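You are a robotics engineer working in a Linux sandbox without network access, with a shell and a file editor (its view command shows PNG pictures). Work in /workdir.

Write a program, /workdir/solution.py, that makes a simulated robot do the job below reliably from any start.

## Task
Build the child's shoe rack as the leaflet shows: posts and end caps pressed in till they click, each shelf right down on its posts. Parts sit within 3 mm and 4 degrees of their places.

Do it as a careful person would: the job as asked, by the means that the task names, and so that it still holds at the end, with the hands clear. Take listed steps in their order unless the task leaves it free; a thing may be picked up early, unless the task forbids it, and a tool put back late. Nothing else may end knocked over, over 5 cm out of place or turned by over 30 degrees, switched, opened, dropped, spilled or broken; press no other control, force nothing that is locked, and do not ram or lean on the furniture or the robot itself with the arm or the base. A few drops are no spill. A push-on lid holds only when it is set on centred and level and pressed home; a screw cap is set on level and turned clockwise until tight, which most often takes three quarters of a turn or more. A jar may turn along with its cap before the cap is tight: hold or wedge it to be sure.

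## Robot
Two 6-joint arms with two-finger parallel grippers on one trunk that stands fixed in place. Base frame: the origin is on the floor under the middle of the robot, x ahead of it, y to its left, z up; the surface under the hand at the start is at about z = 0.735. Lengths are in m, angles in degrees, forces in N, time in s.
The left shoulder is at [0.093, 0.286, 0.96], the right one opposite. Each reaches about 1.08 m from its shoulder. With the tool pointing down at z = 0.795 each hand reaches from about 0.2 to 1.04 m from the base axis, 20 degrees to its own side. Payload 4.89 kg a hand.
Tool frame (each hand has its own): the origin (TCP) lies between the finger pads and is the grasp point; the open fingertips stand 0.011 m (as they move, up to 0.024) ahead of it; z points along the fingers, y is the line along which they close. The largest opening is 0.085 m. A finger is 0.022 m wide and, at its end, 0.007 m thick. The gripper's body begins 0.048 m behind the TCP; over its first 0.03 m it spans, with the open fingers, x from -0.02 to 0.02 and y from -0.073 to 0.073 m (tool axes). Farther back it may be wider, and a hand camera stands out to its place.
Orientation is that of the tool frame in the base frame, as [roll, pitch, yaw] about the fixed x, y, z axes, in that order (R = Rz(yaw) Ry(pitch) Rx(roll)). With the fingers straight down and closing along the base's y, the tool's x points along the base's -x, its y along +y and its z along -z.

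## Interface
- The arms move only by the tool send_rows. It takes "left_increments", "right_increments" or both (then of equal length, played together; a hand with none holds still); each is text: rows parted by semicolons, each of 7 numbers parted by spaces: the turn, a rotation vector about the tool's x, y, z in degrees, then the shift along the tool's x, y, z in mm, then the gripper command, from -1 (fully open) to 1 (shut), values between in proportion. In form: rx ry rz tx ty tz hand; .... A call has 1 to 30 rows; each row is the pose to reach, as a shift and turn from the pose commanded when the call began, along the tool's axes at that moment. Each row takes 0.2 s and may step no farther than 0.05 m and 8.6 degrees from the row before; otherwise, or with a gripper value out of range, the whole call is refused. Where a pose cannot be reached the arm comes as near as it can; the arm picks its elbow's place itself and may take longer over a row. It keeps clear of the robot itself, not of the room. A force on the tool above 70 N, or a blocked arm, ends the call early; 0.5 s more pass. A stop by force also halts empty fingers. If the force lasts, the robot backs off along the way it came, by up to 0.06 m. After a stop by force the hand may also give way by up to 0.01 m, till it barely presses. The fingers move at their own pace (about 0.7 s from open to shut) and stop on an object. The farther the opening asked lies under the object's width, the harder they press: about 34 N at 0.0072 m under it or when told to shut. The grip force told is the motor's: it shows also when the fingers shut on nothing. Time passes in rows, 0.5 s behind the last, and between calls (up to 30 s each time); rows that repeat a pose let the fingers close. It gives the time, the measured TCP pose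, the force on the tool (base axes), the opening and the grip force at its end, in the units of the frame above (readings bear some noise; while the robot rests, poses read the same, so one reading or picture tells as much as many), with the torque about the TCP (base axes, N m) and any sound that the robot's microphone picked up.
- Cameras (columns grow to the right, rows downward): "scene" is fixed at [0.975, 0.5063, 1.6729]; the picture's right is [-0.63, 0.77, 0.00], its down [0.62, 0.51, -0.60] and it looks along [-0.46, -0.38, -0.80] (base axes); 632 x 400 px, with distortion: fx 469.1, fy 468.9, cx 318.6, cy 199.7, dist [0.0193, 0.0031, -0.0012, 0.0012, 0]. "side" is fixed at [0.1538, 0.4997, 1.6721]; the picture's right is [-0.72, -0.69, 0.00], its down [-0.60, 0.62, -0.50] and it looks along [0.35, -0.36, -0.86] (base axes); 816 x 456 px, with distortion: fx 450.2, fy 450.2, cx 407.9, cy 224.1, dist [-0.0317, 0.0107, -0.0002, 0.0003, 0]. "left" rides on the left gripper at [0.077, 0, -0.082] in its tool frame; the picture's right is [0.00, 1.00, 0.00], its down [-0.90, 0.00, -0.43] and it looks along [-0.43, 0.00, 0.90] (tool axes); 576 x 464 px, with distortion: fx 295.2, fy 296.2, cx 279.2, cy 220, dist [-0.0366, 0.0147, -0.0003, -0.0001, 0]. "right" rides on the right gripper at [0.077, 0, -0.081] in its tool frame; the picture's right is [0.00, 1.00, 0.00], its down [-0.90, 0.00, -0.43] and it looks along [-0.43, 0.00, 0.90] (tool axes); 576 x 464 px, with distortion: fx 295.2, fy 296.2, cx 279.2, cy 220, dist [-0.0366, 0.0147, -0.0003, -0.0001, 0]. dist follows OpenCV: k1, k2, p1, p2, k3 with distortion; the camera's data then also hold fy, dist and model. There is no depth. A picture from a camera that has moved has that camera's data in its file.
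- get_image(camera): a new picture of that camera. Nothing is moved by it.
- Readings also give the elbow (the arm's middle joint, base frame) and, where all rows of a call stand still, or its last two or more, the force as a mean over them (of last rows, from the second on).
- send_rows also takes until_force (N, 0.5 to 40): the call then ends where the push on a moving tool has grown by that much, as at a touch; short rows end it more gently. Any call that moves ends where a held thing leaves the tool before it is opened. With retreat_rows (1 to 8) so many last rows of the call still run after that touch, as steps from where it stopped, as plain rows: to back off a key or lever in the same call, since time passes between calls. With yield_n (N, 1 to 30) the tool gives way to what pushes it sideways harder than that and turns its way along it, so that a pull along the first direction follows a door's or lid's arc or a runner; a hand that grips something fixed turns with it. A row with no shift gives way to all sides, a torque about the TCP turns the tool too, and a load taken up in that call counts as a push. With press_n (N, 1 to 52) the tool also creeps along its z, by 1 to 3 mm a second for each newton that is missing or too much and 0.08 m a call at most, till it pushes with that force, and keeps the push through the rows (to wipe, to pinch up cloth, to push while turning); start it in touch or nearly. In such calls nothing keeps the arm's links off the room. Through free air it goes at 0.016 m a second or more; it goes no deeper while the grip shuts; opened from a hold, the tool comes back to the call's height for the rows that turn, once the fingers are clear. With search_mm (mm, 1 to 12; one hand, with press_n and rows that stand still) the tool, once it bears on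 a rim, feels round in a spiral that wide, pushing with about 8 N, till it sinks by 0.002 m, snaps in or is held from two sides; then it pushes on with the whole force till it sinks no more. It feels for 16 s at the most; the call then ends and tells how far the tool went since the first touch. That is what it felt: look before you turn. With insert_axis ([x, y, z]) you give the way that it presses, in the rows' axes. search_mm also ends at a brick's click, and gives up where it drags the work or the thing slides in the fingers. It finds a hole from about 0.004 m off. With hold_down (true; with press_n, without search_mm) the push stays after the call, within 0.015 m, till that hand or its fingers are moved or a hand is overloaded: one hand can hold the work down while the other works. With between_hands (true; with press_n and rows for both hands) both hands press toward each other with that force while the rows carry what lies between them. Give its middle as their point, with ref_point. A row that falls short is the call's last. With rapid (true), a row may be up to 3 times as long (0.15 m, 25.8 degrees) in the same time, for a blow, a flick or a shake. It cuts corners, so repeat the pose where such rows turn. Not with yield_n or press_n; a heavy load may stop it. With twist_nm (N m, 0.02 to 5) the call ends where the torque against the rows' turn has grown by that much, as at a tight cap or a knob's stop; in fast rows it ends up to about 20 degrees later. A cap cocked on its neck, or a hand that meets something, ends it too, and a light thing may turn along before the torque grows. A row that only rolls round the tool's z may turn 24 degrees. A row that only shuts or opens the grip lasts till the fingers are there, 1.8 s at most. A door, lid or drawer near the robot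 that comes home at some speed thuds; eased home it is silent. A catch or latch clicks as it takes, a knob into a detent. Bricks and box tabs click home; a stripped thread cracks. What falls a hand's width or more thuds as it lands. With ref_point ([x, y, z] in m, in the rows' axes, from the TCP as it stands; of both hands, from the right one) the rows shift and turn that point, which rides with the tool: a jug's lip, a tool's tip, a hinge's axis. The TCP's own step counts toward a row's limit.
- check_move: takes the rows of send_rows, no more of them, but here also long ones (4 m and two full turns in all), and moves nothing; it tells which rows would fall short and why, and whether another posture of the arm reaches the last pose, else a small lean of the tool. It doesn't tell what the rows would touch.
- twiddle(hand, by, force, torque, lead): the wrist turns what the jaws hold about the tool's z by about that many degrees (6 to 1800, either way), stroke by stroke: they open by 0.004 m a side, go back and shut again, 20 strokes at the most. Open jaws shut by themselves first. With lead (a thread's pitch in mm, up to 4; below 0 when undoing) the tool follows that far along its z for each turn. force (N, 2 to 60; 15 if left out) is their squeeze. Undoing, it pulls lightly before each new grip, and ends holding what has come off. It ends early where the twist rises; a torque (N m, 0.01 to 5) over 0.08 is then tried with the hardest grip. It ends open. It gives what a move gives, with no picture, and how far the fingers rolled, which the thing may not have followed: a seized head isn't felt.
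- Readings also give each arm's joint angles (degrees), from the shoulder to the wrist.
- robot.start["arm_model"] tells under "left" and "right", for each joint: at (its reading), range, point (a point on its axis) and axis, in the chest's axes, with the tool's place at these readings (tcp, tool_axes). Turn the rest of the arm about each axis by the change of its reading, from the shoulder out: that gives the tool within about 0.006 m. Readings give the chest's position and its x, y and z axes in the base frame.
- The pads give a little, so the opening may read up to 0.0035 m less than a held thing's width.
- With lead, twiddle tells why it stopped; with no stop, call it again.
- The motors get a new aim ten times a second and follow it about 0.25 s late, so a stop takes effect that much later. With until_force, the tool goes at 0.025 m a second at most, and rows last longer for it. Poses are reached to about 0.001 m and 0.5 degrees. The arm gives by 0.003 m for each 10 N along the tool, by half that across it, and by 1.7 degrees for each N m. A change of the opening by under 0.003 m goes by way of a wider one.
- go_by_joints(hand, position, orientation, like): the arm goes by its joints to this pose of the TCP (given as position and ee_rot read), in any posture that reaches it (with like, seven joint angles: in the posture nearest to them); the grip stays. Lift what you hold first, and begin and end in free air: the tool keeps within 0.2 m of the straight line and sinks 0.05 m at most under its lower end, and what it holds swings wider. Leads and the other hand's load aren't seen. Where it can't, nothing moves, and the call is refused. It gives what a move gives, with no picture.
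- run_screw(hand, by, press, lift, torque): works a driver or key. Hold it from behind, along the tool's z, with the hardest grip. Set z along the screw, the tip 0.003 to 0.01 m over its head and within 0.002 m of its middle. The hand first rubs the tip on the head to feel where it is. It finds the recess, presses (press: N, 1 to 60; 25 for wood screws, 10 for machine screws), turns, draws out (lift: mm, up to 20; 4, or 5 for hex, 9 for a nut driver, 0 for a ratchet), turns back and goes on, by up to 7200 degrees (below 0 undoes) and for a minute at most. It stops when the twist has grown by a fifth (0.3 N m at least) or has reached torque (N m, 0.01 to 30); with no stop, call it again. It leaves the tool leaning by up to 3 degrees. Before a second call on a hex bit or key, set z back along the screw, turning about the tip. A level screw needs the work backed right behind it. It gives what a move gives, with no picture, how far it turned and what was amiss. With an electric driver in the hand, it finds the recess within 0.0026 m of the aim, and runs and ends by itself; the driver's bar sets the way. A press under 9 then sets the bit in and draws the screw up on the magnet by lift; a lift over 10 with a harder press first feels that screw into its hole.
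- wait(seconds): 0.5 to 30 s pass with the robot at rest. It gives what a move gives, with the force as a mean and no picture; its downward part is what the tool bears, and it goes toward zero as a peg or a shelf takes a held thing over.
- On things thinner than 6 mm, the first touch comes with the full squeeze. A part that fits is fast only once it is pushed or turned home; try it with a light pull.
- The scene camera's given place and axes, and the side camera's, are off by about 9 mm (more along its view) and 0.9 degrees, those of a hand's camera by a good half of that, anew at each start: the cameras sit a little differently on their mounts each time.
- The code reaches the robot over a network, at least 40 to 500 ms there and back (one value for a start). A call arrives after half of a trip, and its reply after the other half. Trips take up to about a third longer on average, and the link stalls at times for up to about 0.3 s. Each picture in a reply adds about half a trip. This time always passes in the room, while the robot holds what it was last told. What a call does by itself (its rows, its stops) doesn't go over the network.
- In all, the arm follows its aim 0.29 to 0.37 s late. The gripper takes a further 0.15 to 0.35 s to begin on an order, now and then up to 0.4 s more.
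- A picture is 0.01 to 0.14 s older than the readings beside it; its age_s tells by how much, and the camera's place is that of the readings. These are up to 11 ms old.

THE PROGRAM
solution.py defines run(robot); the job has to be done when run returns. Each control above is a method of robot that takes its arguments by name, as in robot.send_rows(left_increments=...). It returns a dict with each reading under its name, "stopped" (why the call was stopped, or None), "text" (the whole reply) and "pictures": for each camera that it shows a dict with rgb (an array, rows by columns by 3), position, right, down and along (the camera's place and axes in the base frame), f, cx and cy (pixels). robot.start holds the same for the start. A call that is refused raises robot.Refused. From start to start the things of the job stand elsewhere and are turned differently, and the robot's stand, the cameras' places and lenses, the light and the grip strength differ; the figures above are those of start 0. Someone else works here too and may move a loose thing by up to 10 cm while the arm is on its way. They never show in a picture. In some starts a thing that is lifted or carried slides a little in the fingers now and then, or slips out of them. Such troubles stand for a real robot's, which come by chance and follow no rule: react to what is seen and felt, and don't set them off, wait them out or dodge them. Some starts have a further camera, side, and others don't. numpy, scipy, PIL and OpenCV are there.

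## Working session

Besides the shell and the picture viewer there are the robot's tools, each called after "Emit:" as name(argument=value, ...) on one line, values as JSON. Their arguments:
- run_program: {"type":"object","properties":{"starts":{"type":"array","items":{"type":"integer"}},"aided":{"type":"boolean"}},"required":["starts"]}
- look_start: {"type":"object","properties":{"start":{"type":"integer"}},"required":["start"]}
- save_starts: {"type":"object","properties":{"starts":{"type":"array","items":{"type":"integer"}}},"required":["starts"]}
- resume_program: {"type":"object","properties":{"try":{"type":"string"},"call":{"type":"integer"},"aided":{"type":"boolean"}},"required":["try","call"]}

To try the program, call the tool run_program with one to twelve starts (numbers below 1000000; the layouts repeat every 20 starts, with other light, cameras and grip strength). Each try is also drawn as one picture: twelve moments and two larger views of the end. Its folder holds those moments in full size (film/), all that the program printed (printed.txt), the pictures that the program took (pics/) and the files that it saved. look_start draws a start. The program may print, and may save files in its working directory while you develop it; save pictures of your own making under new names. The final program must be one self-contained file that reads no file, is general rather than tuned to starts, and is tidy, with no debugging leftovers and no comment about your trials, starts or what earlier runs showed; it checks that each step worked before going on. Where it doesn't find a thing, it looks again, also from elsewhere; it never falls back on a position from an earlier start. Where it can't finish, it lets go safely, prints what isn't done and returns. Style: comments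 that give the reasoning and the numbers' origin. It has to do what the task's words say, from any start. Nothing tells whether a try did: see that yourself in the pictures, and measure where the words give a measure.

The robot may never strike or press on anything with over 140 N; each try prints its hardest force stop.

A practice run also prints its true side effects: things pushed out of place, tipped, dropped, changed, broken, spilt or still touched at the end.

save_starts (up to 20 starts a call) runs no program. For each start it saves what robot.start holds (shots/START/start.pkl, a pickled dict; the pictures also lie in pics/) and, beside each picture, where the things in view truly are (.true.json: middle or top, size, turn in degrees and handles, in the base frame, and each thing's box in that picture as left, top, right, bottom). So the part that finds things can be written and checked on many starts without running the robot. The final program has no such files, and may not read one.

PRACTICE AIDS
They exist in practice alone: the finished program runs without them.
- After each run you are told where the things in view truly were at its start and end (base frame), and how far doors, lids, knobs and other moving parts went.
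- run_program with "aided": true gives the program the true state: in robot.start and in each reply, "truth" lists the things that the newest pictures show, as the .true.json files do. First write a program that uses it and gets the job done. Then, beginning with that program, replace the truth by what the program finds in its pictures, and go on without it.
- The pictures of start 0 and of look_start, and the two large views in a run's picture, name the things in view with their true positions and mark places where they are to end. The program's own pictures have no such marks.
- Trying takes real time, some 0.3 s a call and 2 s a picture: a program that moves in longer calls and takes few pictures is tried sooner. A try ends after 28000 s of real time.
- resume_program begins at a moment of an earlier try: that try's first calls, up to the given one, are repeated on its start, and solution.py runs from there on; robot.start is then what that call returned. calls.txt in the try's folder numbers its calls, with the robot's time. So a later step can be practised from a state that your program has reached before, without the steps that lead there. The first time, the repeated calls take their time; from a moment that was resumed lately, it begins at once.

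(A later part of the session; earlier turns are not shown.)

```bash
cd /workdir && cat src/b_vision.py
```

```text
# ------------------------------------------------------------------ seeing

# Colours are told by ratios of the channels, which hardly change with the light.
# Each shelf has weights for log R, G, B and a bound between it and the wood.
HUE = {'blue': ((-1, 0, 1), 0.25), 'red': ((1, -1, 0), 0.52), 'yellow': ((-1, 2, -1), 0.42)}
CELL = 0.002                  # a pixel of the plan views that are searched


def cue_of(colours, cue):
    """How much colours look like a shelf's plastic, a white cap or a dark hole."""
    logs = np.log(colours + 8)
    if cue in HUE:
        return logs @ np.float32(HUE[cue][0])
    if cue == 'white':
        return 1.2 * logs.min(-1) - logs.max(-1)
    return -logs.max(-1)


def sample(image, pixels, order=1):
    return map_coordinates(image, [pixels[..., 1], pixels[..., 0]], order=order, mode='nearest')


def camera_pose(picture):
    axes = np.array([picture['right'], picture['down'], picture['along']]).T
    return frame(picture['position'], Rotation.from_matrix(axes).as_matrix())


class View:
    """A hand camera's picture, undistorted, with its pose and what the fingers hide."""

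    def __init__(self, picture, mount, error, opening):
        self.lens = np.array([[picture['f'], 0, picture['cx']],
                              [0, picture['fy'], picture['cy']], [0, 0, 1]])
        size = picture['rgb'].shape[1::-1]
        maps = cv2.initUndistortRectifyMap(self.lens, np.array(picture['dist'], float), None,
                                           self.lens, size, cv2.CV_32FC1)
        rgb = cv2.remap(picture['rgb'], *maps, cv2.INTER_CUBIC, borderMode=cv2.BORDER_REPLICATE)
        self.rgb = cv2.GaussianBlur(rgb.astype(np.float32), (0, 0), 0.6)
        self.told = camera_pose(picture)
        self.tool = self.told @ inv(mount)
        self.correct(error)
        self.hidden = np.ones(size[::-1], np.uint8)
        self.hidden[3:-3, 3:-3] = 0
        balls = finger_balls(opening)
        spots = apply(self.eye @ self.tool, balls[:, :3])
        for depth, (u, v), radius in zip(spots[:, 2], self.pixels(spots), balls[:, 3]):
            if depth > 0.015:
                cv2.circle(self.hidden, (int(u), int(v)), int(picture['f'] * radius / depth + 3), 1, -1)

    def correct(self, error):
        """Allow for how the camera sits on its mount; eye takes the base frame to its own."""
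        self.eye = inv(self.told @ twist(error))
        self.place = inv(self.eye)[:3, 3]

    def pixels(self, points):
        return (points @ self.lens.T)[..., :2] / np.maximum(points[..., 2:], 1e-3)

    def hull(self, points):
        """Pixels of a convex piece's corners, and the indices of those on its outline."""
        pixels = self.pixels(points)
        return pixels, cv2.convexHull(pixels.astype(np.float32), returnPoints=False)[:, 0]

    def cover(self, mask, pieces, seen_as):
        """Paint into mask what these pieces, at that pose before the camera, cover."""
        for piece in pieces:
            points = apply(seen_as, piece)
            if points[:, 2].min() > 0.01:
                pixels, rim = self.hull(points)
                cv2.fillConvexPoly(mask, np.int32(pixels[rim] * 16), 1, shift=4)
        return mask

    def without(self, pieces, border):
        """This view with these pieces, and a border of so many pixels round them, marked as hidden."""
        view = copy.copy(self)
        view.hidden = cv2.dilate(self.cover(self.hidden.copy(), pieces, self.eye), np.ones((2 * border + 1,) * 2))
        return view

    def plan(self, image, corner, size, axes=np.eye(3)):
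        """An image of this view as a map of the plane through corner along axes; NaN if unseen."""
        cells = frame(corner, axes) @ np.array([[0, CELL, 0], [CELL, 0, 0], [0, 0, 0], [0, 0, 1]])
        image = np.where(self.hidden, np.nan, image).astype(np.float32)
        return cv2.warpPerspective(image, self.lens @ (self.eye @ cells)[:3], size[::-1],
                                   flags=cv2.INTER_LINEAR | cv2.WARP_INVERSE_MAP, borderValue=np.nan)


def outline(view, pieces, seen_as, spacing=4):
    """Model points, about spacing pixels apart, on the visible outline, and its normals."""
    points, normals = [np.zeros((0, 3))], [np.zeros((0, 2))]
    for piece in pieces:
        seen = apply(seen_as, piece)
        if seen[:, 2].min() < 0.01:
            continue
        pixels, a = view.hull(seen)
        b = np.roll(a, -1)
        side = pixels[b] - pixels[a]
        length = norm(side, axis=1) + 1e-9
        ends = np.cumsum(length)
        way = np.linspace(0, ends[-1], int(np.clip(ends[-1] / spacing, 16, 400)), endpoint=False)
        k = np.searchsorted(ends, way, 'right')
        share = 1 - (ends[k] - way) / length[k]
        share *= seen[a[k], 2] / (share * seen[a[k], 2] + (1 - share) * seen[b[k], 2])  # perspective
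        points.append(piece[a[k]] + (piece[b[k]] - piece[a[k]]) * share[:, None])
        normals.append(side[k, ::-1] * (1, -1) / length[k, None])
    points, normals = np.vstack(points), np.vstack(normals)
    pixels = view.pixels(apply(seen_as, points))
    covered = view.cover(view.hidden.copy(), pieces, seen_as)
    lost = (sample(view.hidden, pixels, 0) | sample(covered, pixels + 2.5 * normals, 0)
            | sample(covered, pixels + 4 * normals, 0))
    return points[lost == 0], normals[lost == 0]


def edges(view, pixels, normals, cue, reach):
    """For each pixel the offset along its normal of the best edge within reach, and its strength.

    The cue chooses the edge (with 'any', every change of colour counts). Its exact place
    comes from the plain colours, since a logarithm would draw it to the darker side.
    """
    offsets = np.arange(-reach - 1.5, reach + 1.6, 0.5)
    line = pixels[:, None] + normals[:, None] * offsets[:, None]
    colours = np.stack([sample(view.rgb[..., c], line) for c in range(3)], -1)
    if cue == 'any':
        slope = norm(np.gradient(np.log(colours + 8), 0.5, axis=1), axis=2) / np.sqrt(3)
    else:
        slope = -np.gradient(cue_of(colours, cue), 0.5, axis=1)
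    best = 3 + (slope * np.exp(-0.2 * (offsets / reach) ** 2))[:, 3:-3].argmax(1)
    row, near = np.arange(len(pixels)), best[:, None] + np.arange(-3, 4)
    strength = slope[row, best] * (slope[row, best] > 0.97 * slope[row[:, None], near].max(1))
    weight = np.einsum('ijc,ic->ij', np.gradient(colours, axis=1)[row[:, None], near],
                       colours[row, best + 3] - colours[row, best - 3])
    weight = np.maximum(weight - 0.4 * weight.max(1, keepdims=True), 0) + 1e-9
    return (weight * offsets[near]).sum(1) / weight.sum(1), strength


FAINT = 0.02   # the least change of a cue per pixel that is an edge and not grain


def match(view, pieces, cue, seen_as, reach):
    """Outline points with their normals, and the pixels and strengths of the edges found."""
    points, normals = outline(view, pieces, seen_as, 4 if cue in HUE else 2)
    seen = apply(seen_as, points)
    if cue == 'bore':   # beyond some 42 degrees the near rim hides the chamfer's edge
        open_to_view = -seen @ seen_as[:3, 2] > 0.74 * norm(seen, axis=1)
        points, normals, seen = points[open_to_view], normals[open_to_view], seen[open_to_view]
    pixels = view.pixels(seen)
    offset, strength = edges(view, pixels, normals, cue, reach)
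    return points, normals, pixels + normals * offset[:, None], strength


def track(sights, spread, reaches):
    """Find the numbers x that lay the outlines on the pictures' edges (robust Gauss-Newton).

    A sight is (view, pieces, cue, pose before the camera as a function of x). x is expected
    within spread of zero; the search reaches fewer pixels each round. Also gives, for each
    sight, how many outline points lie within a pixel of an edge and how many are visible.
    """
    x, prior = np.zeros(len(spread)), np.array(spread, float) ** -2

    def misses(x):
        return [np.sum((view.pixels(apply(seen_as(x), points)) - goal) * normals, 1)[strength > FAINT]
                for (view, _, _, seen_as), (points, normals, goal, strength) in zip(sights, found)]

    for reach in reaches:
        found = [match(view, pieces, cue, seen_as(x), reach) for view, pieces, cue, seen_as in sights]
        for _ in range(3):
            miss = np.concatenate(misses(x))
            slopes = np.stack([(np.concatenate(misses(x + nudge * 1e-5)) - miss) / 1e-5
                               for nudge in np.eye(len(x))], 1)
            weighted = slopes.T / (1 + (4 * miss / reach) ** 2)
            x = x - np.linalg.solve(weighted @ slopes + np.diag(prior), weighted @ miss + prior * x)
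    return x, np.array([(np.sum(abs(miss) < 1), len(f[0])) for miss, f in zip(misses(x), found)])


def marks(part, free=range(4)):
    """What is looked for of a part: (pieces, cue) pairs. free names a shelf's empty sockets."""
    if part.kind == 'shelf':
        return [(SOLID['shelf'], part.name), ([BORES[k] for k in free], 'bore')]
    if part.kind == 'cap':
        return [(SOLID['cap'], 'white')]
    return [(POST_TOP, 'dark'), (SOLID['post'], 'any')]


def fit(views, looks, pose, spread, pivot=None, reaches=(7, 4, 2)):
    """Refine a pose; gives it and the share of the first mark's outline that the pictures bear out.

    spread says how far it may shift (m) along and turn (degrees) about the axes of pivot.
    """
    pivot = frame(pose[:3, 3]) if pivot is None else pivot
    rest = inv(pivot) @ pose
    sights = [(view, pieces, cue, lambda x, start=view.eye @ pivot: start @ twist(x) @ rest)
              for pieces, cue in looks for view in views]
    x, tally = track(sights, np.r_[spread[:3], np.radians(spread[3:])], reaches)
    hits, visible = tally[:len(views)].sum(0)
    return pivot @ twist(x) @ rest, hits / max(visible, 16)


def outline_score(views, looks, pose, reach=1.5):
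    """How clear the edges are within reach of the outline."""
    strengths = [match(view, pieces, cue, view.eye @ pose, reach)[3] for pieces, cue in looks for view in views]
    return np.mean([np.sqrt(np.maximum(s, 0)).sum() / (len(s) + 10) for s in strengths])


def likeliest(views, looks, poses, reach=1.5):
    return max(poses, key=lambda pose: outline_score(views, looks, pose, reach))


def window(middle, half):
    """Corner and size in cells of a plan view that reaches half (x, y) round middle."""
    return np.array(middle) - (*half, 0), tuple(int(2 * h / CELL) for h in half)


def search_shelf(view, colour, middle, half=(0.45, 0.7)):
    """The level pose, at the height of middle, at which a shelf best explains its colour."""
    corner, size = window(middle + UP * SLAT_TOP / 2, half)
    plan = np.nan_to_num(view.plan(np.sign(cue_of(view.rgb, colour) - HUE[colour][1]), corner, size))
    plan = cv2.resize(plan, None, fx=0.5, fy=0.5, interpolation=cv2.INTER_AREA)
    best = (-np.inf, None)
    for yaw in range(-90, 90, 3):
        # +1 on the plastic, a little below 0 in the gaps and round the shelf.
        pattern = np.zeros((101, 101), np.float32)
        for pieces, value in (([bar((0, 0, 0), (0.125, 0.15, 0.01))], -0.7), (SOLID['shelf'], 1)):
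            for piece in pieces:
                cells = (piece @ turn('z', yaw).T)[:, 1::-1] / (2 * CELL) + 50
                cv2.fillConvexPoly(pattern, cv2.convexHull(np.int32(cells * 16)), value, shift=4)
        score = cv2.filter2D(plan, -1, pattern, borderType=cv2.BORDER_CONSTANT)
        cell = np.array(np.unravel_index(score.argmax(), score.shape))
        if score.max() > best[0]:
            place = [*(corner[:2] + (2 * cell + 0.5) * CELL), middle[2]]
            best = (score.max(), frame(place, turn('z', yaw)))
    return best[1]


def search_leaflet(views, near):
    """The pose of the leaflet, which stands near this one.

    Its edge hardly shows against the table, but its print does. Only on the card's true
    plane do all views agree on that print, and it reaches across the card's whole width.
    """
    inks = [np.log(view.rgb.min(-1) + 8) for view in views]
    inks = [np.clip(cv2.GaussianBlur(ink, (0, 0), 2) - cv2.GaussianBlur(ink, (0, 0), 6), -0.1, 0.1) for ink in inks]

    def maps(pose):
        """Each view's map of the card's plane, up to 0.36 to either side, in cells of twice the size."""
        corner, axes = apply(pose, (0, -0.36, 0)), pose[:3, :3] @ turn('y', -61.5) * 2
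        return np.array([view.plan(ink, corner, (70, 181), axes) for view, ink in zip(views, inks)])

    def agreement(pose):
        plans = maps(pose)
        return np.sum((np.nansum(plans, 0) ** 2 - np.nansum(plans ** 2, 0)) / np.isfinite(plans).sum(0).clip(1))

    pose = near
    for steps, ahead, yaw in ((range(-8, 9), 0.008, 2.5), (range(-3, 4), 0.002, 0.6)):
        pose = max((pose @ frame((i * ahead, 0, 0), turn('z', j * yaw)) for i in steps for j in steps), key=agreement)
    printed = np.nansum(np.sign(np.fmin.reduce(abs(maps(pose))) - 0.015), 0)   # the table varies by less
    covered = np.convolve(printed, np.ones(111), 'same')   # the card's 0.42, and the blur at both ends
    return pose @ frame((0, 2 * CELL * covered.argmax() - 0.36, 0))


def peaks(score, corner, least, apart):
    """(score, place) of the summits of a plan of scores, best first."""
    score = np.nan_to_num(score, nan=-9).astype(np.float32)
    cells = np.argwhere((score > least) & (score == cv2.dilate(score, np.ones((int(apart / CELL) | 1,) * 2))))
    return sorted(((score[i, j], corner + (i * CELL, j * CELL, 0)) for i, j in cells), key=lambda p: -p[0])


def raised(plan, view, corner, rise):
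    """A view's plan as it would be for things that lie higher than corner by rise."""
    scale, nadir = 1 - rise / (view.place[2] - corner[2]), (view.place - corner)[1::-1] / CELL
    return cv2.warpAffine(plan, np.c_[np.eye(2) * scale, nadir * (1 - scale)], plan.shape[::-1], borderValue=np.nan)


CONTRAST = {'post': 0.8, 'cap': 0.6, 'speck': 0.07}   # the spot score of a clear one


def spot_scores(view, kind, corner, size):
    """How much each cell stands out from all round it as a post's dark top, a white cap or any speck.

    The table has a cap's colour. There it shows as a speck: by its shading and shadow the
    brightness varies in all directions, as it doesn't along a straight edge.
    """
    logs = np.log(view.rgb + 8)
    if kind == 'speck':
        plan = view.plan(logs.mean(-1), corner, size)
        x, y = np.nan_to_num(np.gradient(plan))
        xx, xy, yy = [cv2.GaussianBlur(product, (0, 0), 0.008 / CELL) for product in (x * x, x * y, y * y)]
        return np.where(np.isnan(plan), np.nan, np.sqrt(abs(xx + yy - np.hypot(xx - yy, 2 * xy)) / 2))
    light = logs.max(-1) - np.median(logs.max(-1)[view.hidden == 0])
    colour = np.ptp(logs, axis=-1)   # below 0.3 for grey under any colour cast; wood has 0.35 and more
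    if kind == 'post':
        image, wrong, radii = -light - colour / 2, (light > -0.15) | (colour > 0.4), (0.004, 0.011)
    else:
        image, wrong, radii = cue_of(view.rgb, 'white'), (light < 0) | (colour > 0.35), (0.006, 0.024)
    plan, compass = view.plan(image, corner, size), np.arange(8) * np.pi / 4
    inside, outside = [
        np.sort([np.roll(plan, cells, (0, 1)) for cells in
                 np.rint(np.c_[np.cos(compass), np.sin(compass)] * radius / CELL).astype(int)], 0)
        for radius in radii]
    return (inside[1] - outside[-3]) * (1 - view.plan(wrong, corner, size))


def find_spots(views, kind, middle, span):
    """Spots, from the height of middle up by span, that several views agree on.

    Gives (score, place, the four views that show it best) for each, the clearest first.
    """
    corner, size = window(middle, (0.45, 0.64))
    plans, spots = [spot_scores(view, kind, corner, size) for view in views], []
    for rise in np.arange(0, span, 0.004):
        scores = np.array([raised(plan, view, corner, rise) for plan, view in zip(plans, views)])
        witnesses = np.isfinite(scores).sum(0).clip(2, 4)   # a place near the table's ends is in few views
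        agreed = np.sort(np.nan_to_num(scores / CONTRAST[kind]).clip(0, 1), 0)[-4:].sum(0) / witnesses
        for score, place in peaks(agreed, corner + UP * rise, 0.28, 0.02):
            row, column, _ = np.rint((place - corner) / CELL).astype(int)
            spots.append((score, place, [views[k] for k in np.argsort(-scores[:, row, column])[:4]]))
    return sorted(spots, key=lambda spot: -spot[0])


# A cap rests on its foot, on its crown, on the side of its head, or on the rims of head and foot.
CAP_RESTS = [np.eye(3), turn('y', 180)] + [turn('yz', [lean, yaw]) for lean in (74, 90) for yaw in range(0, 360, 30)]


def fit_cap(views, cue, middle, gap):
    """The pose of a cap that lies anyhow about this place, and the share of its outline that is seen.

    From above, one on its head looks like an upright one that lies lower. gap tells how far points
    are from all else: the cap has to rest on something.
    """
    looks, fits = [(SOLID['cap'], cue)], []
    for rests, lowest in ((CAP_RESTS[:1], 0.007), (CAP_RESTS[1:2], 0.019), (CAP_RESTS[2:], 0.007)):
        pose = likeliest(views, looks, [frame(middle - axes[:, 2] * 0.018 - UP * lower, axes)
                                        for axes in rests for lower in np.arange(0, lowest, 0.006)], 3)
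        pose, share = fit(views, looks, pose, (0.003, 0.003, 0.003, 4, 4, 15), frame(middle), (4, 3, 2))
        afloat = max(abs(gap(apply(pose, CLOUD['cap']))) - 0.003, 0)
        fits.append((outline_score(views, looks, pose, 1) + share / 2 - 20 * afloat, pose, share))
    return max(fits, key=lambda found: found[0])[1:]


class Rods:
    """Finds posts that lie or lean anyhow, as two straight edges with grey steel between.

    A rod is a row of six numbers: its middle and its direction.
    """

    def __init__(self, views, floor):
        self.views, self.floor, self.maps = views, floor, []
        for view in views:
            logs = np.log(view.rgb + 8)
            down_, right = np.gradient(logs, axis=(0, 1))
            light = logs.sum(-1)
            logs -= np.median(logs[light > np.percentile(light, 80)], 0)   # the table, under this light
            grey = np.clip(3 - np.ptp(logs, axis=-1) / 0.12, 0, 1) * np.clip(logs.mean(-1) / 0.3 + 2.5, 0, 1)
            tensor = [(a * b).mean(-1) for a, b in ((right, right), (right, down_), (down_, down_))]
            self.maps.append(np.dstack([*tensor, grey]) * (1 - view.hidden[..., None]))

    def score_in(self, k, rods):
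        """From 0 to 1: both sides are edges all along, and neither goes on beyond the ends."""
        view = self.views[k]
        stations = np.r_[np.linspace(-0.065, 0.065, 14), -0.09, -0.078, 0.078, 0.09][:, None]
        way = rods[:, None, 3:] @ view.eye[:3, :3].T
        axis = apply(view.eye, rods[:, None, :3]) + stations * way
        across = np.cross(way, axis)
        across *= WIDTH['post'] / 2 / norm(across, axis=-1, keepdims=True)
        pixels = np.float32(view.pixels(axis + across * np.array([-1, 1, 0])[:, None, None, None]))
        run = pixels[2, :, 13] - pixels[2, :, 0]
        c, s = (run / (norm(run, axis=1, keepdims=True) + 1e-6)).T[..., None]
        xx, xy, yy, grey = np.moveaxis([cv2.remap(self.maps[k], p, None, cv2.INTER_LINEAR) for p in pixels], -1, 0)
        along = np.maximum(c * c * xx + 2 * c * s * xy + s * s * yy, 0)
        edge = np.maximum(np.sqrt(np.maximum(xx + yy - along, 0)) - 2 * np.sqrt(along), 0)[:2]
        edge /= edge + 0.03
        sides = np.sqrt(edge[..., :14].mean(-1).prod(0)) * grey[2, :, :14].mean(-1)
        beyond = (edge[..., 14:].min(0) * grey[2, :, 14:]).reshape(-1, 2, 2).mean(-1).max(-1)
        return sides - 0.5 * beyond

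    def score(self, rods):
        """The mean of the better views, since in others something may be in the way. None is under the table."""
        scores = np.sort(np.nan_to_num([self.score_in(k, rods) for k in range(len(self.views))]), 0)
        lowest = rods[:, 2] - abs(rods[:, 5]) * LENGTH['post'] / 2
        return scores[-np.clip(len(scores) // 2, 2, 4):].mean(0) - 30 * np.maximum(self.floor + 0.007 - lowest, 0)

    def seeds(self, k, height):
        """Level rods at that height through the grey pixels at which edges run one way, best first."""
        view = self.views[k]
        xx, xy, yy, _ = np.moveaxis(cv2.GaussianBlur(self.maps[k], (0, 0), 4), -1, 0)
        clear = np.hypot(xx - yy, 2 * xy) > 0.5 * (xx + yy) + 1e-4
        v, u = np.nonzero(clear & (self.maps[k][..., 3] > 0.5))
        v, u = [a[:: len(a) // 20000 + 1] for a in (v, u)]
        angle = np.arctan2(2 * xy, xx - yy)[v, u] / 2
        rays = np.array([np.c_[u - step * np.sin(angle), v + step * np.cos(angle), np.ones(len(u))] for step in (0, 5)])
        rays = rays @ inv(view.lens).T @ view.eye[:3, :3]
        here, ahead = view.place + rays * (height - view.place[2]) / rays[..., 2:]
        rods = np.c_[here, (ahead - here) / norm(ahead - here, axis=1, keepdims=True)]
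        score = self.score_in(k, rods)
        return rods[np.argsort(-score)[:np.sum(score > 0.2)]]

    def refine(self, rod, eye):
        """Climb to the best rod near by. Seen from eye it hardly changes: mostly its depth and slope do."""
        chance = np.random.default_rng(0)
        for size in (1, 1, 0.6, 0.4, 0.3, 0.2, 0.1):
            sight = (rod[:3] - eye) / norm(rod[:3] - eye)
            side = np.cross(sight, rod[3:])
            steps = np.array([np.r_[0.02 * sight, 0, 0, 0], np.r_[0.012 * rod[3:], 0, 0, 0], np.r_[0.001 * side, 0, 0, 0],
                              np.r_[0, 0, 0, 0.3 * sight], np.r_[0, 0, 0, 0.02 * side]])
            rods = np.vstack([rod, rod + chance.normal(0, size, (300, 5)) @ steps])
            rods[:, 3:] /= norm(rods[:, 3:], axis=1, keepdims=True)
            rod = rods[self.score(rods).argmax()]
        return rod

    def find(self, height, possible):
        """The best few rods of each view; possible tells for places whether a post may lie there."""
        found = []
        for k, view in enumerate(self.views):
            rods = self.seeds(k, height)
            rods = rods[possible(rods[:, :3])]
            for _ in range(4):
                if len(rods):
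                    found.append(self.refine(rods[0], view.place))
                    rods = rods[norm(rods[:, :3] - rods[0, :3], axis=1) > 0.04]
        return found


def search_fallen_shelf(views, colour, near):
    """The pose, level or not, at which a shelf best explains its colour in several views.

    Many poses are tried at random, and the better ones varied less and less, on ever sharper masks.
    These don't tell which way up it is.
    """
    grid = np.array(list(itertools.product(np.arange(-0.126, 0.13, 0.015), np.arange(-15, 16) * 0.01025, [0.006])))
    plastic = cKDTree(CLOUD['shelf']).query(grid)[0] < 0.003
    weights = np.where(plastic, 1 / plastic.sum(), -1 / (~plastic).sum())
    masks = [np.float32(cue_of(view.rgb, colour) > HUE[colour][1]) * (1 - view.hidden) for view in views]
    chance, found = np.random.default_rng(0), []
    for yaw in range(0, 180, 30):
        poses = np.array([frame(near, turn('z', yaw))] * 12)
        for size in np.geomspace(1, 0.015, 16):
            changes = chance.normal(0, size, (40 * len(poses), 6)) * (0.08, 0.08, 0.08, 0.4, 0.4, 0.2)
            poses = np.repeat(poses, 40, 0)
            changes[::40] = 0
            poses[:, :3, :3] = Rotation.from_rotvec(changes[:, 3:]).as_matrix() @ poses[:, :3, :3]
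            poses[:, :3, 3] += changes[:, :3]
            score = 0
            for view, mask in zip(views, masks):
                seen = view.eye @ poses
                pixels = view.pixels(grid @ seen[:, :3, :3].transpose(0, 2, 1) + seen[:, None, :3, 3])
                blurred = cv2.GaussianBlur(mask, (0, 0), 1 + 14 * size)
                score = score + cv2.remap(blurred, np.float32(pixels), None, cv2.INTER_LINEAR) @ weights
            poses = poses[np.argsort(-score)[:12]]
        found.append((score.max(), poses[0]))
    return max(found, key=lambda one: one[0])[1]
```

```bash
cd /workdir && cat src/c_motion.py src/d_grasps.py
```

```text
# ------------------------------------------------------------------ moving

OPEN = 0.085
SLOW = 0.003    # m a row (0.015 m/s) where a touch is expected
CARRY = 0.02    # m a row (0.1 m/s) with a part in the fingers
WRIST = 0.242   # from the TCP back to where the last two joints' axes cross
# Degrees kept from the two ends of each joint's range; the third joint is fixed. The arm's model
# is good to 0.006, and an elbow bent by 25 degrees stays 0.02 short of the full reach.
JOINT_SPARE = np.array([(6, 6, 0, 23, 6, 6, 6), (-6, -6, 0, -6, -6, -6, -6)])


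class Trouble(Exception):
    """A step did not work; the text says what was seen or felt."""


class Arm:
    """One arm with its camera, and the part (load) that it holds at the pose grip."""

    def __init__(self, robot, name, sounds):
        self.robot, self.name, self.side = robot, name, 1 if name == 'left' else -1
        self.width, self.load, self.grip, self.sounds = OPEN, None, None, sounds
        self.model = {key: np.array(value, float) for key, value in robot.start['arm_model'][name].items()}
        self.chest = frame(robot.start['chest position'], np.array(robot.start['chest axes']).T)
        self.read(robot.start)
        self.mount = inv(self.pose) @ camera_pose(robot.start['pictures'][name])
        self.camera_error = np.zeros(6)

    def is_at(self, pose):
        self.pose = pose
        self.tool_in_model = inv(self.links(self.joints)[-1]) @ pose   # so that the model is exact right here

    def read(self, reply):
        self.joints = np.array(reply[self.name + '_joint angles'], float)
        self.is_at(frame(reply[self.name + '_position'], turn('xyz', reply[self.name + '_ee_rot'])))
        self.opening = reply[self.name + '_opening']
        self.sounds.append(str(reply.get('heard')))
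        if self.load and self.opening < 0.012:   # every part is 0.018 or more across
            name, self.load = self.load.name, None
            raise Trouble(f'the {name} has left the fingers')

    def look(self):
        reply = self.robot.get_image(camera=self.name)
        self.sounds.append(str(reply.get('heard')))
        view = View(reply['pictures'][self.name], self.mount, self.camera_error, self.opening)
        self.is_at(view.tool)   # newer and finer than the last reading
        return view

    def rows(self, poses):
        """Rows from the measured pose: the commanded one isn't told, and the two drift apart."""
        steps = [inv(self.pose) @ pose for pose in poses]
        return {self.name + '_increments': '; '.join(
            ' '.join('%.3f' % number for number in
                     (*np.degrees(rotvec(step[:3, :3])), *step[:3, 3] * 1000, 1 - 2 * self.width / OPEN))
            for step in steps)}

    def move(self, *goals, stride=0.04, **guard):
        """Go through the goals in straight lines; False if the robot stopped on the way."""
        poses = through((self.pose, *goals), stride)
        for first in range(0, len(poses), 30):
            reply = self.robot.send_rows(**self.rows(poses[first:first + 30]), **guard)
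            self.read(reply)
            if reply['stopped']:
                return False
        return True

    def rise(self, by, stride=CARRY):
        self.move(shifted(self.pose, UP * by), stride=stride)

    def set_fingers(self, width):
        self.width = width
        self.move(self.pose)

    def settle(self, goal, points=((0, 0, 0),), within=0.0006):
        """Bring these points of the tool frame to where goal has them.

        A move ends a millimetre and half a degree off, so what is left is asked for again.
        """
        for attempt in range(6):
            miss = apply(goal, points) - apply(self.pose, points)
            if norm(miss[:, :2], axis=1).max() < within and abs(miss[:, 2].mean()) < 0.0015:
                return
            with_turn = attempt == 0 or (len(points) > 1 and attempt < 3)
            self.move(goal if with_turn else shifted(self.pose, 0.8 * miss.mean(0)), stride=CARRY / 2)

    def links(self, joints):
        """For each joint, the pose that takes the arm's model to where that link now is."""
        poses = [self.chest]
        for angle, axis, point in zip(np.radians(joints - self.model['at']), self.model['axis'], self.model['point']):
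            poses.append(poses[-1] @ frame(point) @ twist([0, 0, 0, *axis * angle]) @ frame(-point))
        return np.array(poses[1:])

    def joint_points(self, links):
        return np.einsum('kij,kj->ki', links[:, :3, :3], self.model['point']) + links[:, :3, 3]

    def solve(self, goal, joints):
        """Joint angles for a pose, in the posture of the given ones; None if out of reach."""
        low, high = self.model['range'].T + JOINT_SPARE
        low, high = np.minimum(low, self.joints - 2), np.maximum(high, self.joints + 2)
        for _ in range(30):
            links = self.links(joints)
            tool = links[-1] @ self.tool_in_model
            miss = np.r_[goal[:3, 3] - tool[:3, 3], rotvec(goal[:3, :3] @ tool[:3, :3].T)]
            if norm(miss) < 0.002:
                return joints if np.all((joints >= low) & (joints <= high)) else None
            axes = np.einsum('kij,kj->ki', links[:, :3, :3], self.model['axis'])
            slopes = np.c_[np.cross(axes, tool[:3, 3] - self.joint_points(links)), axes]
            change = slopes @ np.linalg.solve(slopes.T @ slopes + 1e-4 * np.eye(6), miss)
            joints = joints + np.degrees(change) * min(1, 0.3 / abs(change).max())
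        return None

    def body_balls(self, pose, joints):
        """Balls that cover the forearm, the wrist's housings and the hand without its fingers."""
        elbow, first, second = self.joint_points(self.links(joints))[3:6]
        wrist = apply(pose, (0, 0, -WRIST))
        return np.vstack([np.c_[np.linspace(elbow, first, 6), np.full(6, 0.06)],
                          np.c_[[second, (first + second) / 2, (second + wrist) / 2, wrist], np.full(4, 0.065)],
                          np.c_[apply(pose, HAND_BALLS[:, :3]), HAND_BALLS[:, 3]]])


# The workplace, in the layout's frame: on the table, under the middle of the bottom
# shelf's place, x away from the robot.
BOARD_AREA = np.array([(-0.23, -0.45), (0.12, 0.45)])
BLOCKS_AHEAD = 0.073
LEAFLET_AHEAD = 0.184         # give or take some centimetres; it is measured
TABLE_EDGE = -0.25
WALL = 0.594                  # on the left
TALLEST = 0.35                # nothing is higher than the finished rack
STANDOFF = 0.05               # height over the grasp from which a part is looked at


def from_leaflet(leaflet, points):
    """Distance from a wedge that holds the card and the stand behind it."""
    x, y, z = apply(inv(leaflet), points).T
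    return np.max([0.477 * z - 0.879 * x - 0.001, abs(y) - 0.225, z - 0.27], 0)


def on_board(points):
    return np.all((points[..., :2] > BOARD_AREA[0]) & (points[..., :2] < BOARD_AREA[1]), -1)


class Room:
    """All that an arm must keep clear of: workplace, parts and the other arm."""

    def __init__(self, layout, leaflet, parts, other_arm):
        self.to_layout, self.leaflet = inv(layout), leaflet
        self.tree = cKDTree(np.vstack([np.zeros((1, 3))] + [apply(part.pose, CLOUD[part.kind]) for part in parts]),
                            balanced_tree=False)
        self.other = other_arm.body_balls(other_arm.pose, other_arm.joints)

    def gap(self, points, radii=0.0):
        """The least room, up to some centimetres, between these balls and anything else."""
        local = apply(self.to_layout, points)
        other = norm(points[:, None] - self.other[:, :3], axis=2) - self.other[:, 3] - 0.03
        return np.min(np.min([local[:, 2] - BOARD * on_board(local), WALL - local[:, 1],
                              self.tree.query(points, distance_upper_bound=np.max(radii) + 0.06)[0],
                              from_leaflet(self.leaflet, points), other.min(1)], 0) - radii)

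    def allows(self, arm, poses, margin, width, load=None, joints=None):
        """The joint angles at the last pose if all can be reached with margin to spare, else None.

        load: points in the tool frame that are carried along.
        """
        hand, joints = np.vstack([finger_balls(width), HAND_BALLS]), arm.joints if joints is None else joints
        for pose in poses:
            if self.gap(apply(pose, hand[:, :3]), hand[:, 3]) < margin:
                return None
            if load is not None and self.gap(apply(pose, load)) < margin:
                return None
        for pose in poses:
            joints = arm.solve(pose, joints)
            if joints is None:
                return None
            body = arm.body_balls(pose, joints)
            if self.gap(body[:, :3], body[:, 3]) < margin:
                return None
        return joints

    def way_out(self, balls, along):
        """Shifts that lead these balls from a narrow place up into the open, or None.

        Each step goes where there is most room; along is one more direction worth trying.
        """
        ways = np.array([UP, along] + [turn('yz', [lean, bearing])[:, 2]
                                       for lean in (25, 50, 80) for bearing in range(0, 360, 45)]) * 0.012
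        shifts, needed = [np.zeros(3)], 5
        while balls[:, 2].min() + shifts[-1][2] < TABLE + TALLEST:
            gaps = [self.gap(balls[:, :3] + shifts[-1] + ways[0], balls[:, 3])]
            if gaps[0] < 0.01:
                gaps += [self.gap(balls[:, :3] + shifts[-1] + way, balls[:, 3]) for way in ways[1:]]
                needed = max(needed, len(shifts) + 1)
            best = np.argmax(np.minimum(gaps, 0.01) + 0.15 * ways[:len(gaps), 2])
            if gaps[best] < min(0.0005 * len(shifts), 0.003) or len(shifts) > 50:
                return None
            shifts.append(shifts[-1] + ways[best])
        return (shifts + [shifts[-1] + UP * STANDOFF])[1:needed]

    def route(self, arm, goal, width):
        """Corners of the lowest roomy way to goal: up as far as needed, across, and down.

        Failing that, as next to the wall, the highest way that touches nothing.
        """
        load = slid = None
        if arm.load:   # on the way it may slide down in the fingers, by more than the margin
            cloud = CLOUD[arm.load.kind]
            load = apply(arm.grip, cloud[::max(1, len(cloud) // 300)])
            slid = np.vstack([load, load - 0.01 * arm.pose[2, :3]])
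        lowest = min(arm.pose[2, 3], goal[2, 3])
        heights = np.arange(lowest, max(lowest + 0.01, TABLE + 0.56), 0.02)
        for height, margin in [(height, 0.015) for height in heights] + [(height, 0.003) for height in heights[::-3]]:
            up, over = [shifted(pose, UP * max(0, height - pose[2, 3])) for pose in (arm.pose, goal)]
            joints = self.allows(arm, [up] + between(up, over, 0.025), margin, width, slid)
            if joints is not None and self.allows(arm, between(over, goal, 0.02), 0.0, width, load, joints) is not None:
                return [corner for corner, end in ((up, arm.pose), (over, goal)) if corner[2, 3] > end[2, 3]] + [goal]
        return None


# ------------------------------------------------------------------ grasps

# The point of each part that the fingers take, and how far before the TCP it then lies.
# A post is held 0.015 under its top, so that the finger links pass over its neighbours; a cap
# by its head, with 0.007 of the pads below that in case it slides; a shelf by its middle slat.
HOLD = {'post': (0.125, 0.0), 'cap': (0.0205, 0.013), 'shelf': (0.0062, 0.006)}
# So the fingertips meet the shelf's rails before a cap is home: it is left this proud, and pressed.
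PROUD = {'post': 0.0, 'cap': 0.005}
# A fallen peg leaves less room under it, and may be free to grasp only elsewhere along it.
FALLEN_HOLDS = {'post': list(itertools.product((0.13, 0.12, 0.11, 0.095, 0.075), (0.008, 0.018, 0.0225))),
                'cap': [(0.0205, 0.016), (0.0205, 0.02)]}
# A cap on its crown is taken by its stem; an overturned shelf has its slats close to the board.
OVERTURNED_HOLD = {'cap': (0.007, 0.021), 'shelf': (0.0062, 0.0155)}
# A fallen shelf may have a post sticking through it, and be free only on another slat or aside.
SHELF_HOLDS = list(itertools.product((0, -0.025, 0.025, -0.05, 0.05), SLAT_PITCH * np.arange(-2, 3), [0]))
APPROACH_WIDTH = {'post': 0.036, 'cap': 0.04, 'shelf': 0.029}


def grasp_of(height, ahead, axes):
    return frame(UP * height - axes[:, 2] * ahead, axes)


def grasps(part, in_passing):
    """(pose of the part, pose of the hand in its frame), the handiest first.

    in_passing: the part is only to be moved to a free place, so a worse hold will do.
    The pads always close square to a peg. The hand's slant to a fallen peg is how far it will
    lean when the peg stands again, so a small slant counts as much as a small lean now.
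    """
    def strain(pose, grasp):
        hand = pose @ grasp
        lean, slant = 180 - tilt(hand), 180 - tilt(grasp)
        yaw = abs(np.degrees(np.arctan2(hand[0, 1], hand[1, 1])))
        if lean > 61:
            return np.inf
        if part.kind == 'shelf':   # off its middle, its weight tries to turn it in the fingers
            return lean + min(slant, 180 - slant) + 0.3 * yaw + 1000 * norm(grasp[:2, 3])
        if not in_passing:
            return 3 * lean + yaw + 30 * max(0, hand[0, 2] * -3)
        return (1.5 * slant + lean + 0.2 * yaw + 200 * abs(hand[2, 1])
                + 1000 * abs(norm(grasp[:3, 3] - UP * HOLD[part.kind][0])))

    poses = [part.pose]
    if part.kind == 'shelf':
        holds, slants = (SHELF_HOLDS, (0, 20, -20)) if in_passing else ([(0, 0, 0)], [0])
        depth = (OVERTURNED_HOLD if part.overturned else HOLD)['shelf']
        choices = [shifted(grasp_of(*depth, down(yaw, slant, 180 * part.overturned)), hold)
                   for hold in holds for yaw in (0, 180) for slant in slants]
    else:
        holds, slants = [HOLD[part.kind]], (0, 15, 25, 35)
        if in_passing:
            holds, slants = FALLEN_HOLDS[part.kind], (0, 20, 35, 45, 55, 70, 90, 110, 135, 155, 180)
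            if part.kind == 'post' and part.fallen:   # its two ends are alike
                poses.append(peg_pose('post', part.middle, -part.pose[:3, 2]))
                slants = slants[:7]
            elif part.overturned:
                holds = [OVERTURNED_HOLD['cap']]
        choices = [grasp_of(*hold, turn('yz', [-slant, spin]) @ down(flip)) for slant in slants
                   for spin in range(0, 360, 15) for flip in (0, 180)[:1 + (0 < slant < 180)] for hold in holds]
    ranked = sorted(((strain(*pair), pair) for pair in itertools.product(poses, choices)), key=lambda one: one[0])
    return [pair for cost, pair in ranked if cost < np.inf]


def centred(grip, grasp, kind):
    """Where the pads put a part as they close: parallel to them, and midway as was planned."""
    if kind == 'shelf':
        axes = swing(grip[:3, 1], (0, np.sign(grip[1, 1]), 0)) @ grip[:3, :3]
    else:
        axes = swing(grip[:3, 2], grip[:3, 2] * (1, 0, 1) / norm(grip[::2, 2])) @ grip[:3, :3]
    return frame(apply(grip, grasp[:3, 3]) * (1, 0, 1) - axes @ grasp[:3, 3], axes)


def carrying_poses(kind, pose, hand, seat):
    """Poses, the least turned first, in which a hand that holds a part at pose would have it at seat."""
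    if kind == 'shelf':
        ends = [seat @ frame(axes=turn('z', 180 * (pose[:3, 0] @ seat[:3, 0] < 0)))]
    else:   # a peg may end turned any way about the vertical
        middle, axes = Part(kind, seat).middle, swing(pose[:3, 2], seat[:3, 2]) @ pose[:3, :3]
        ends = [frame(middle, turn('z', spin) @ axes) @ frame(-UP * LENGTH[kind] / 2)
                for spin in sorted(range(-150, 181, 30), key=abs)]
    return [end @ inv(pose) @ hand for end in ends]


def moved(before, after, kind):
    """How far the part's outermost points lie apart in two poses."""
    points = CORNERS if kind == 'shelf' else [UP * 0, UP * LENGTH[kind]]
    return norm(apply(before, points) - apply(after, points), axis=1).max()
```

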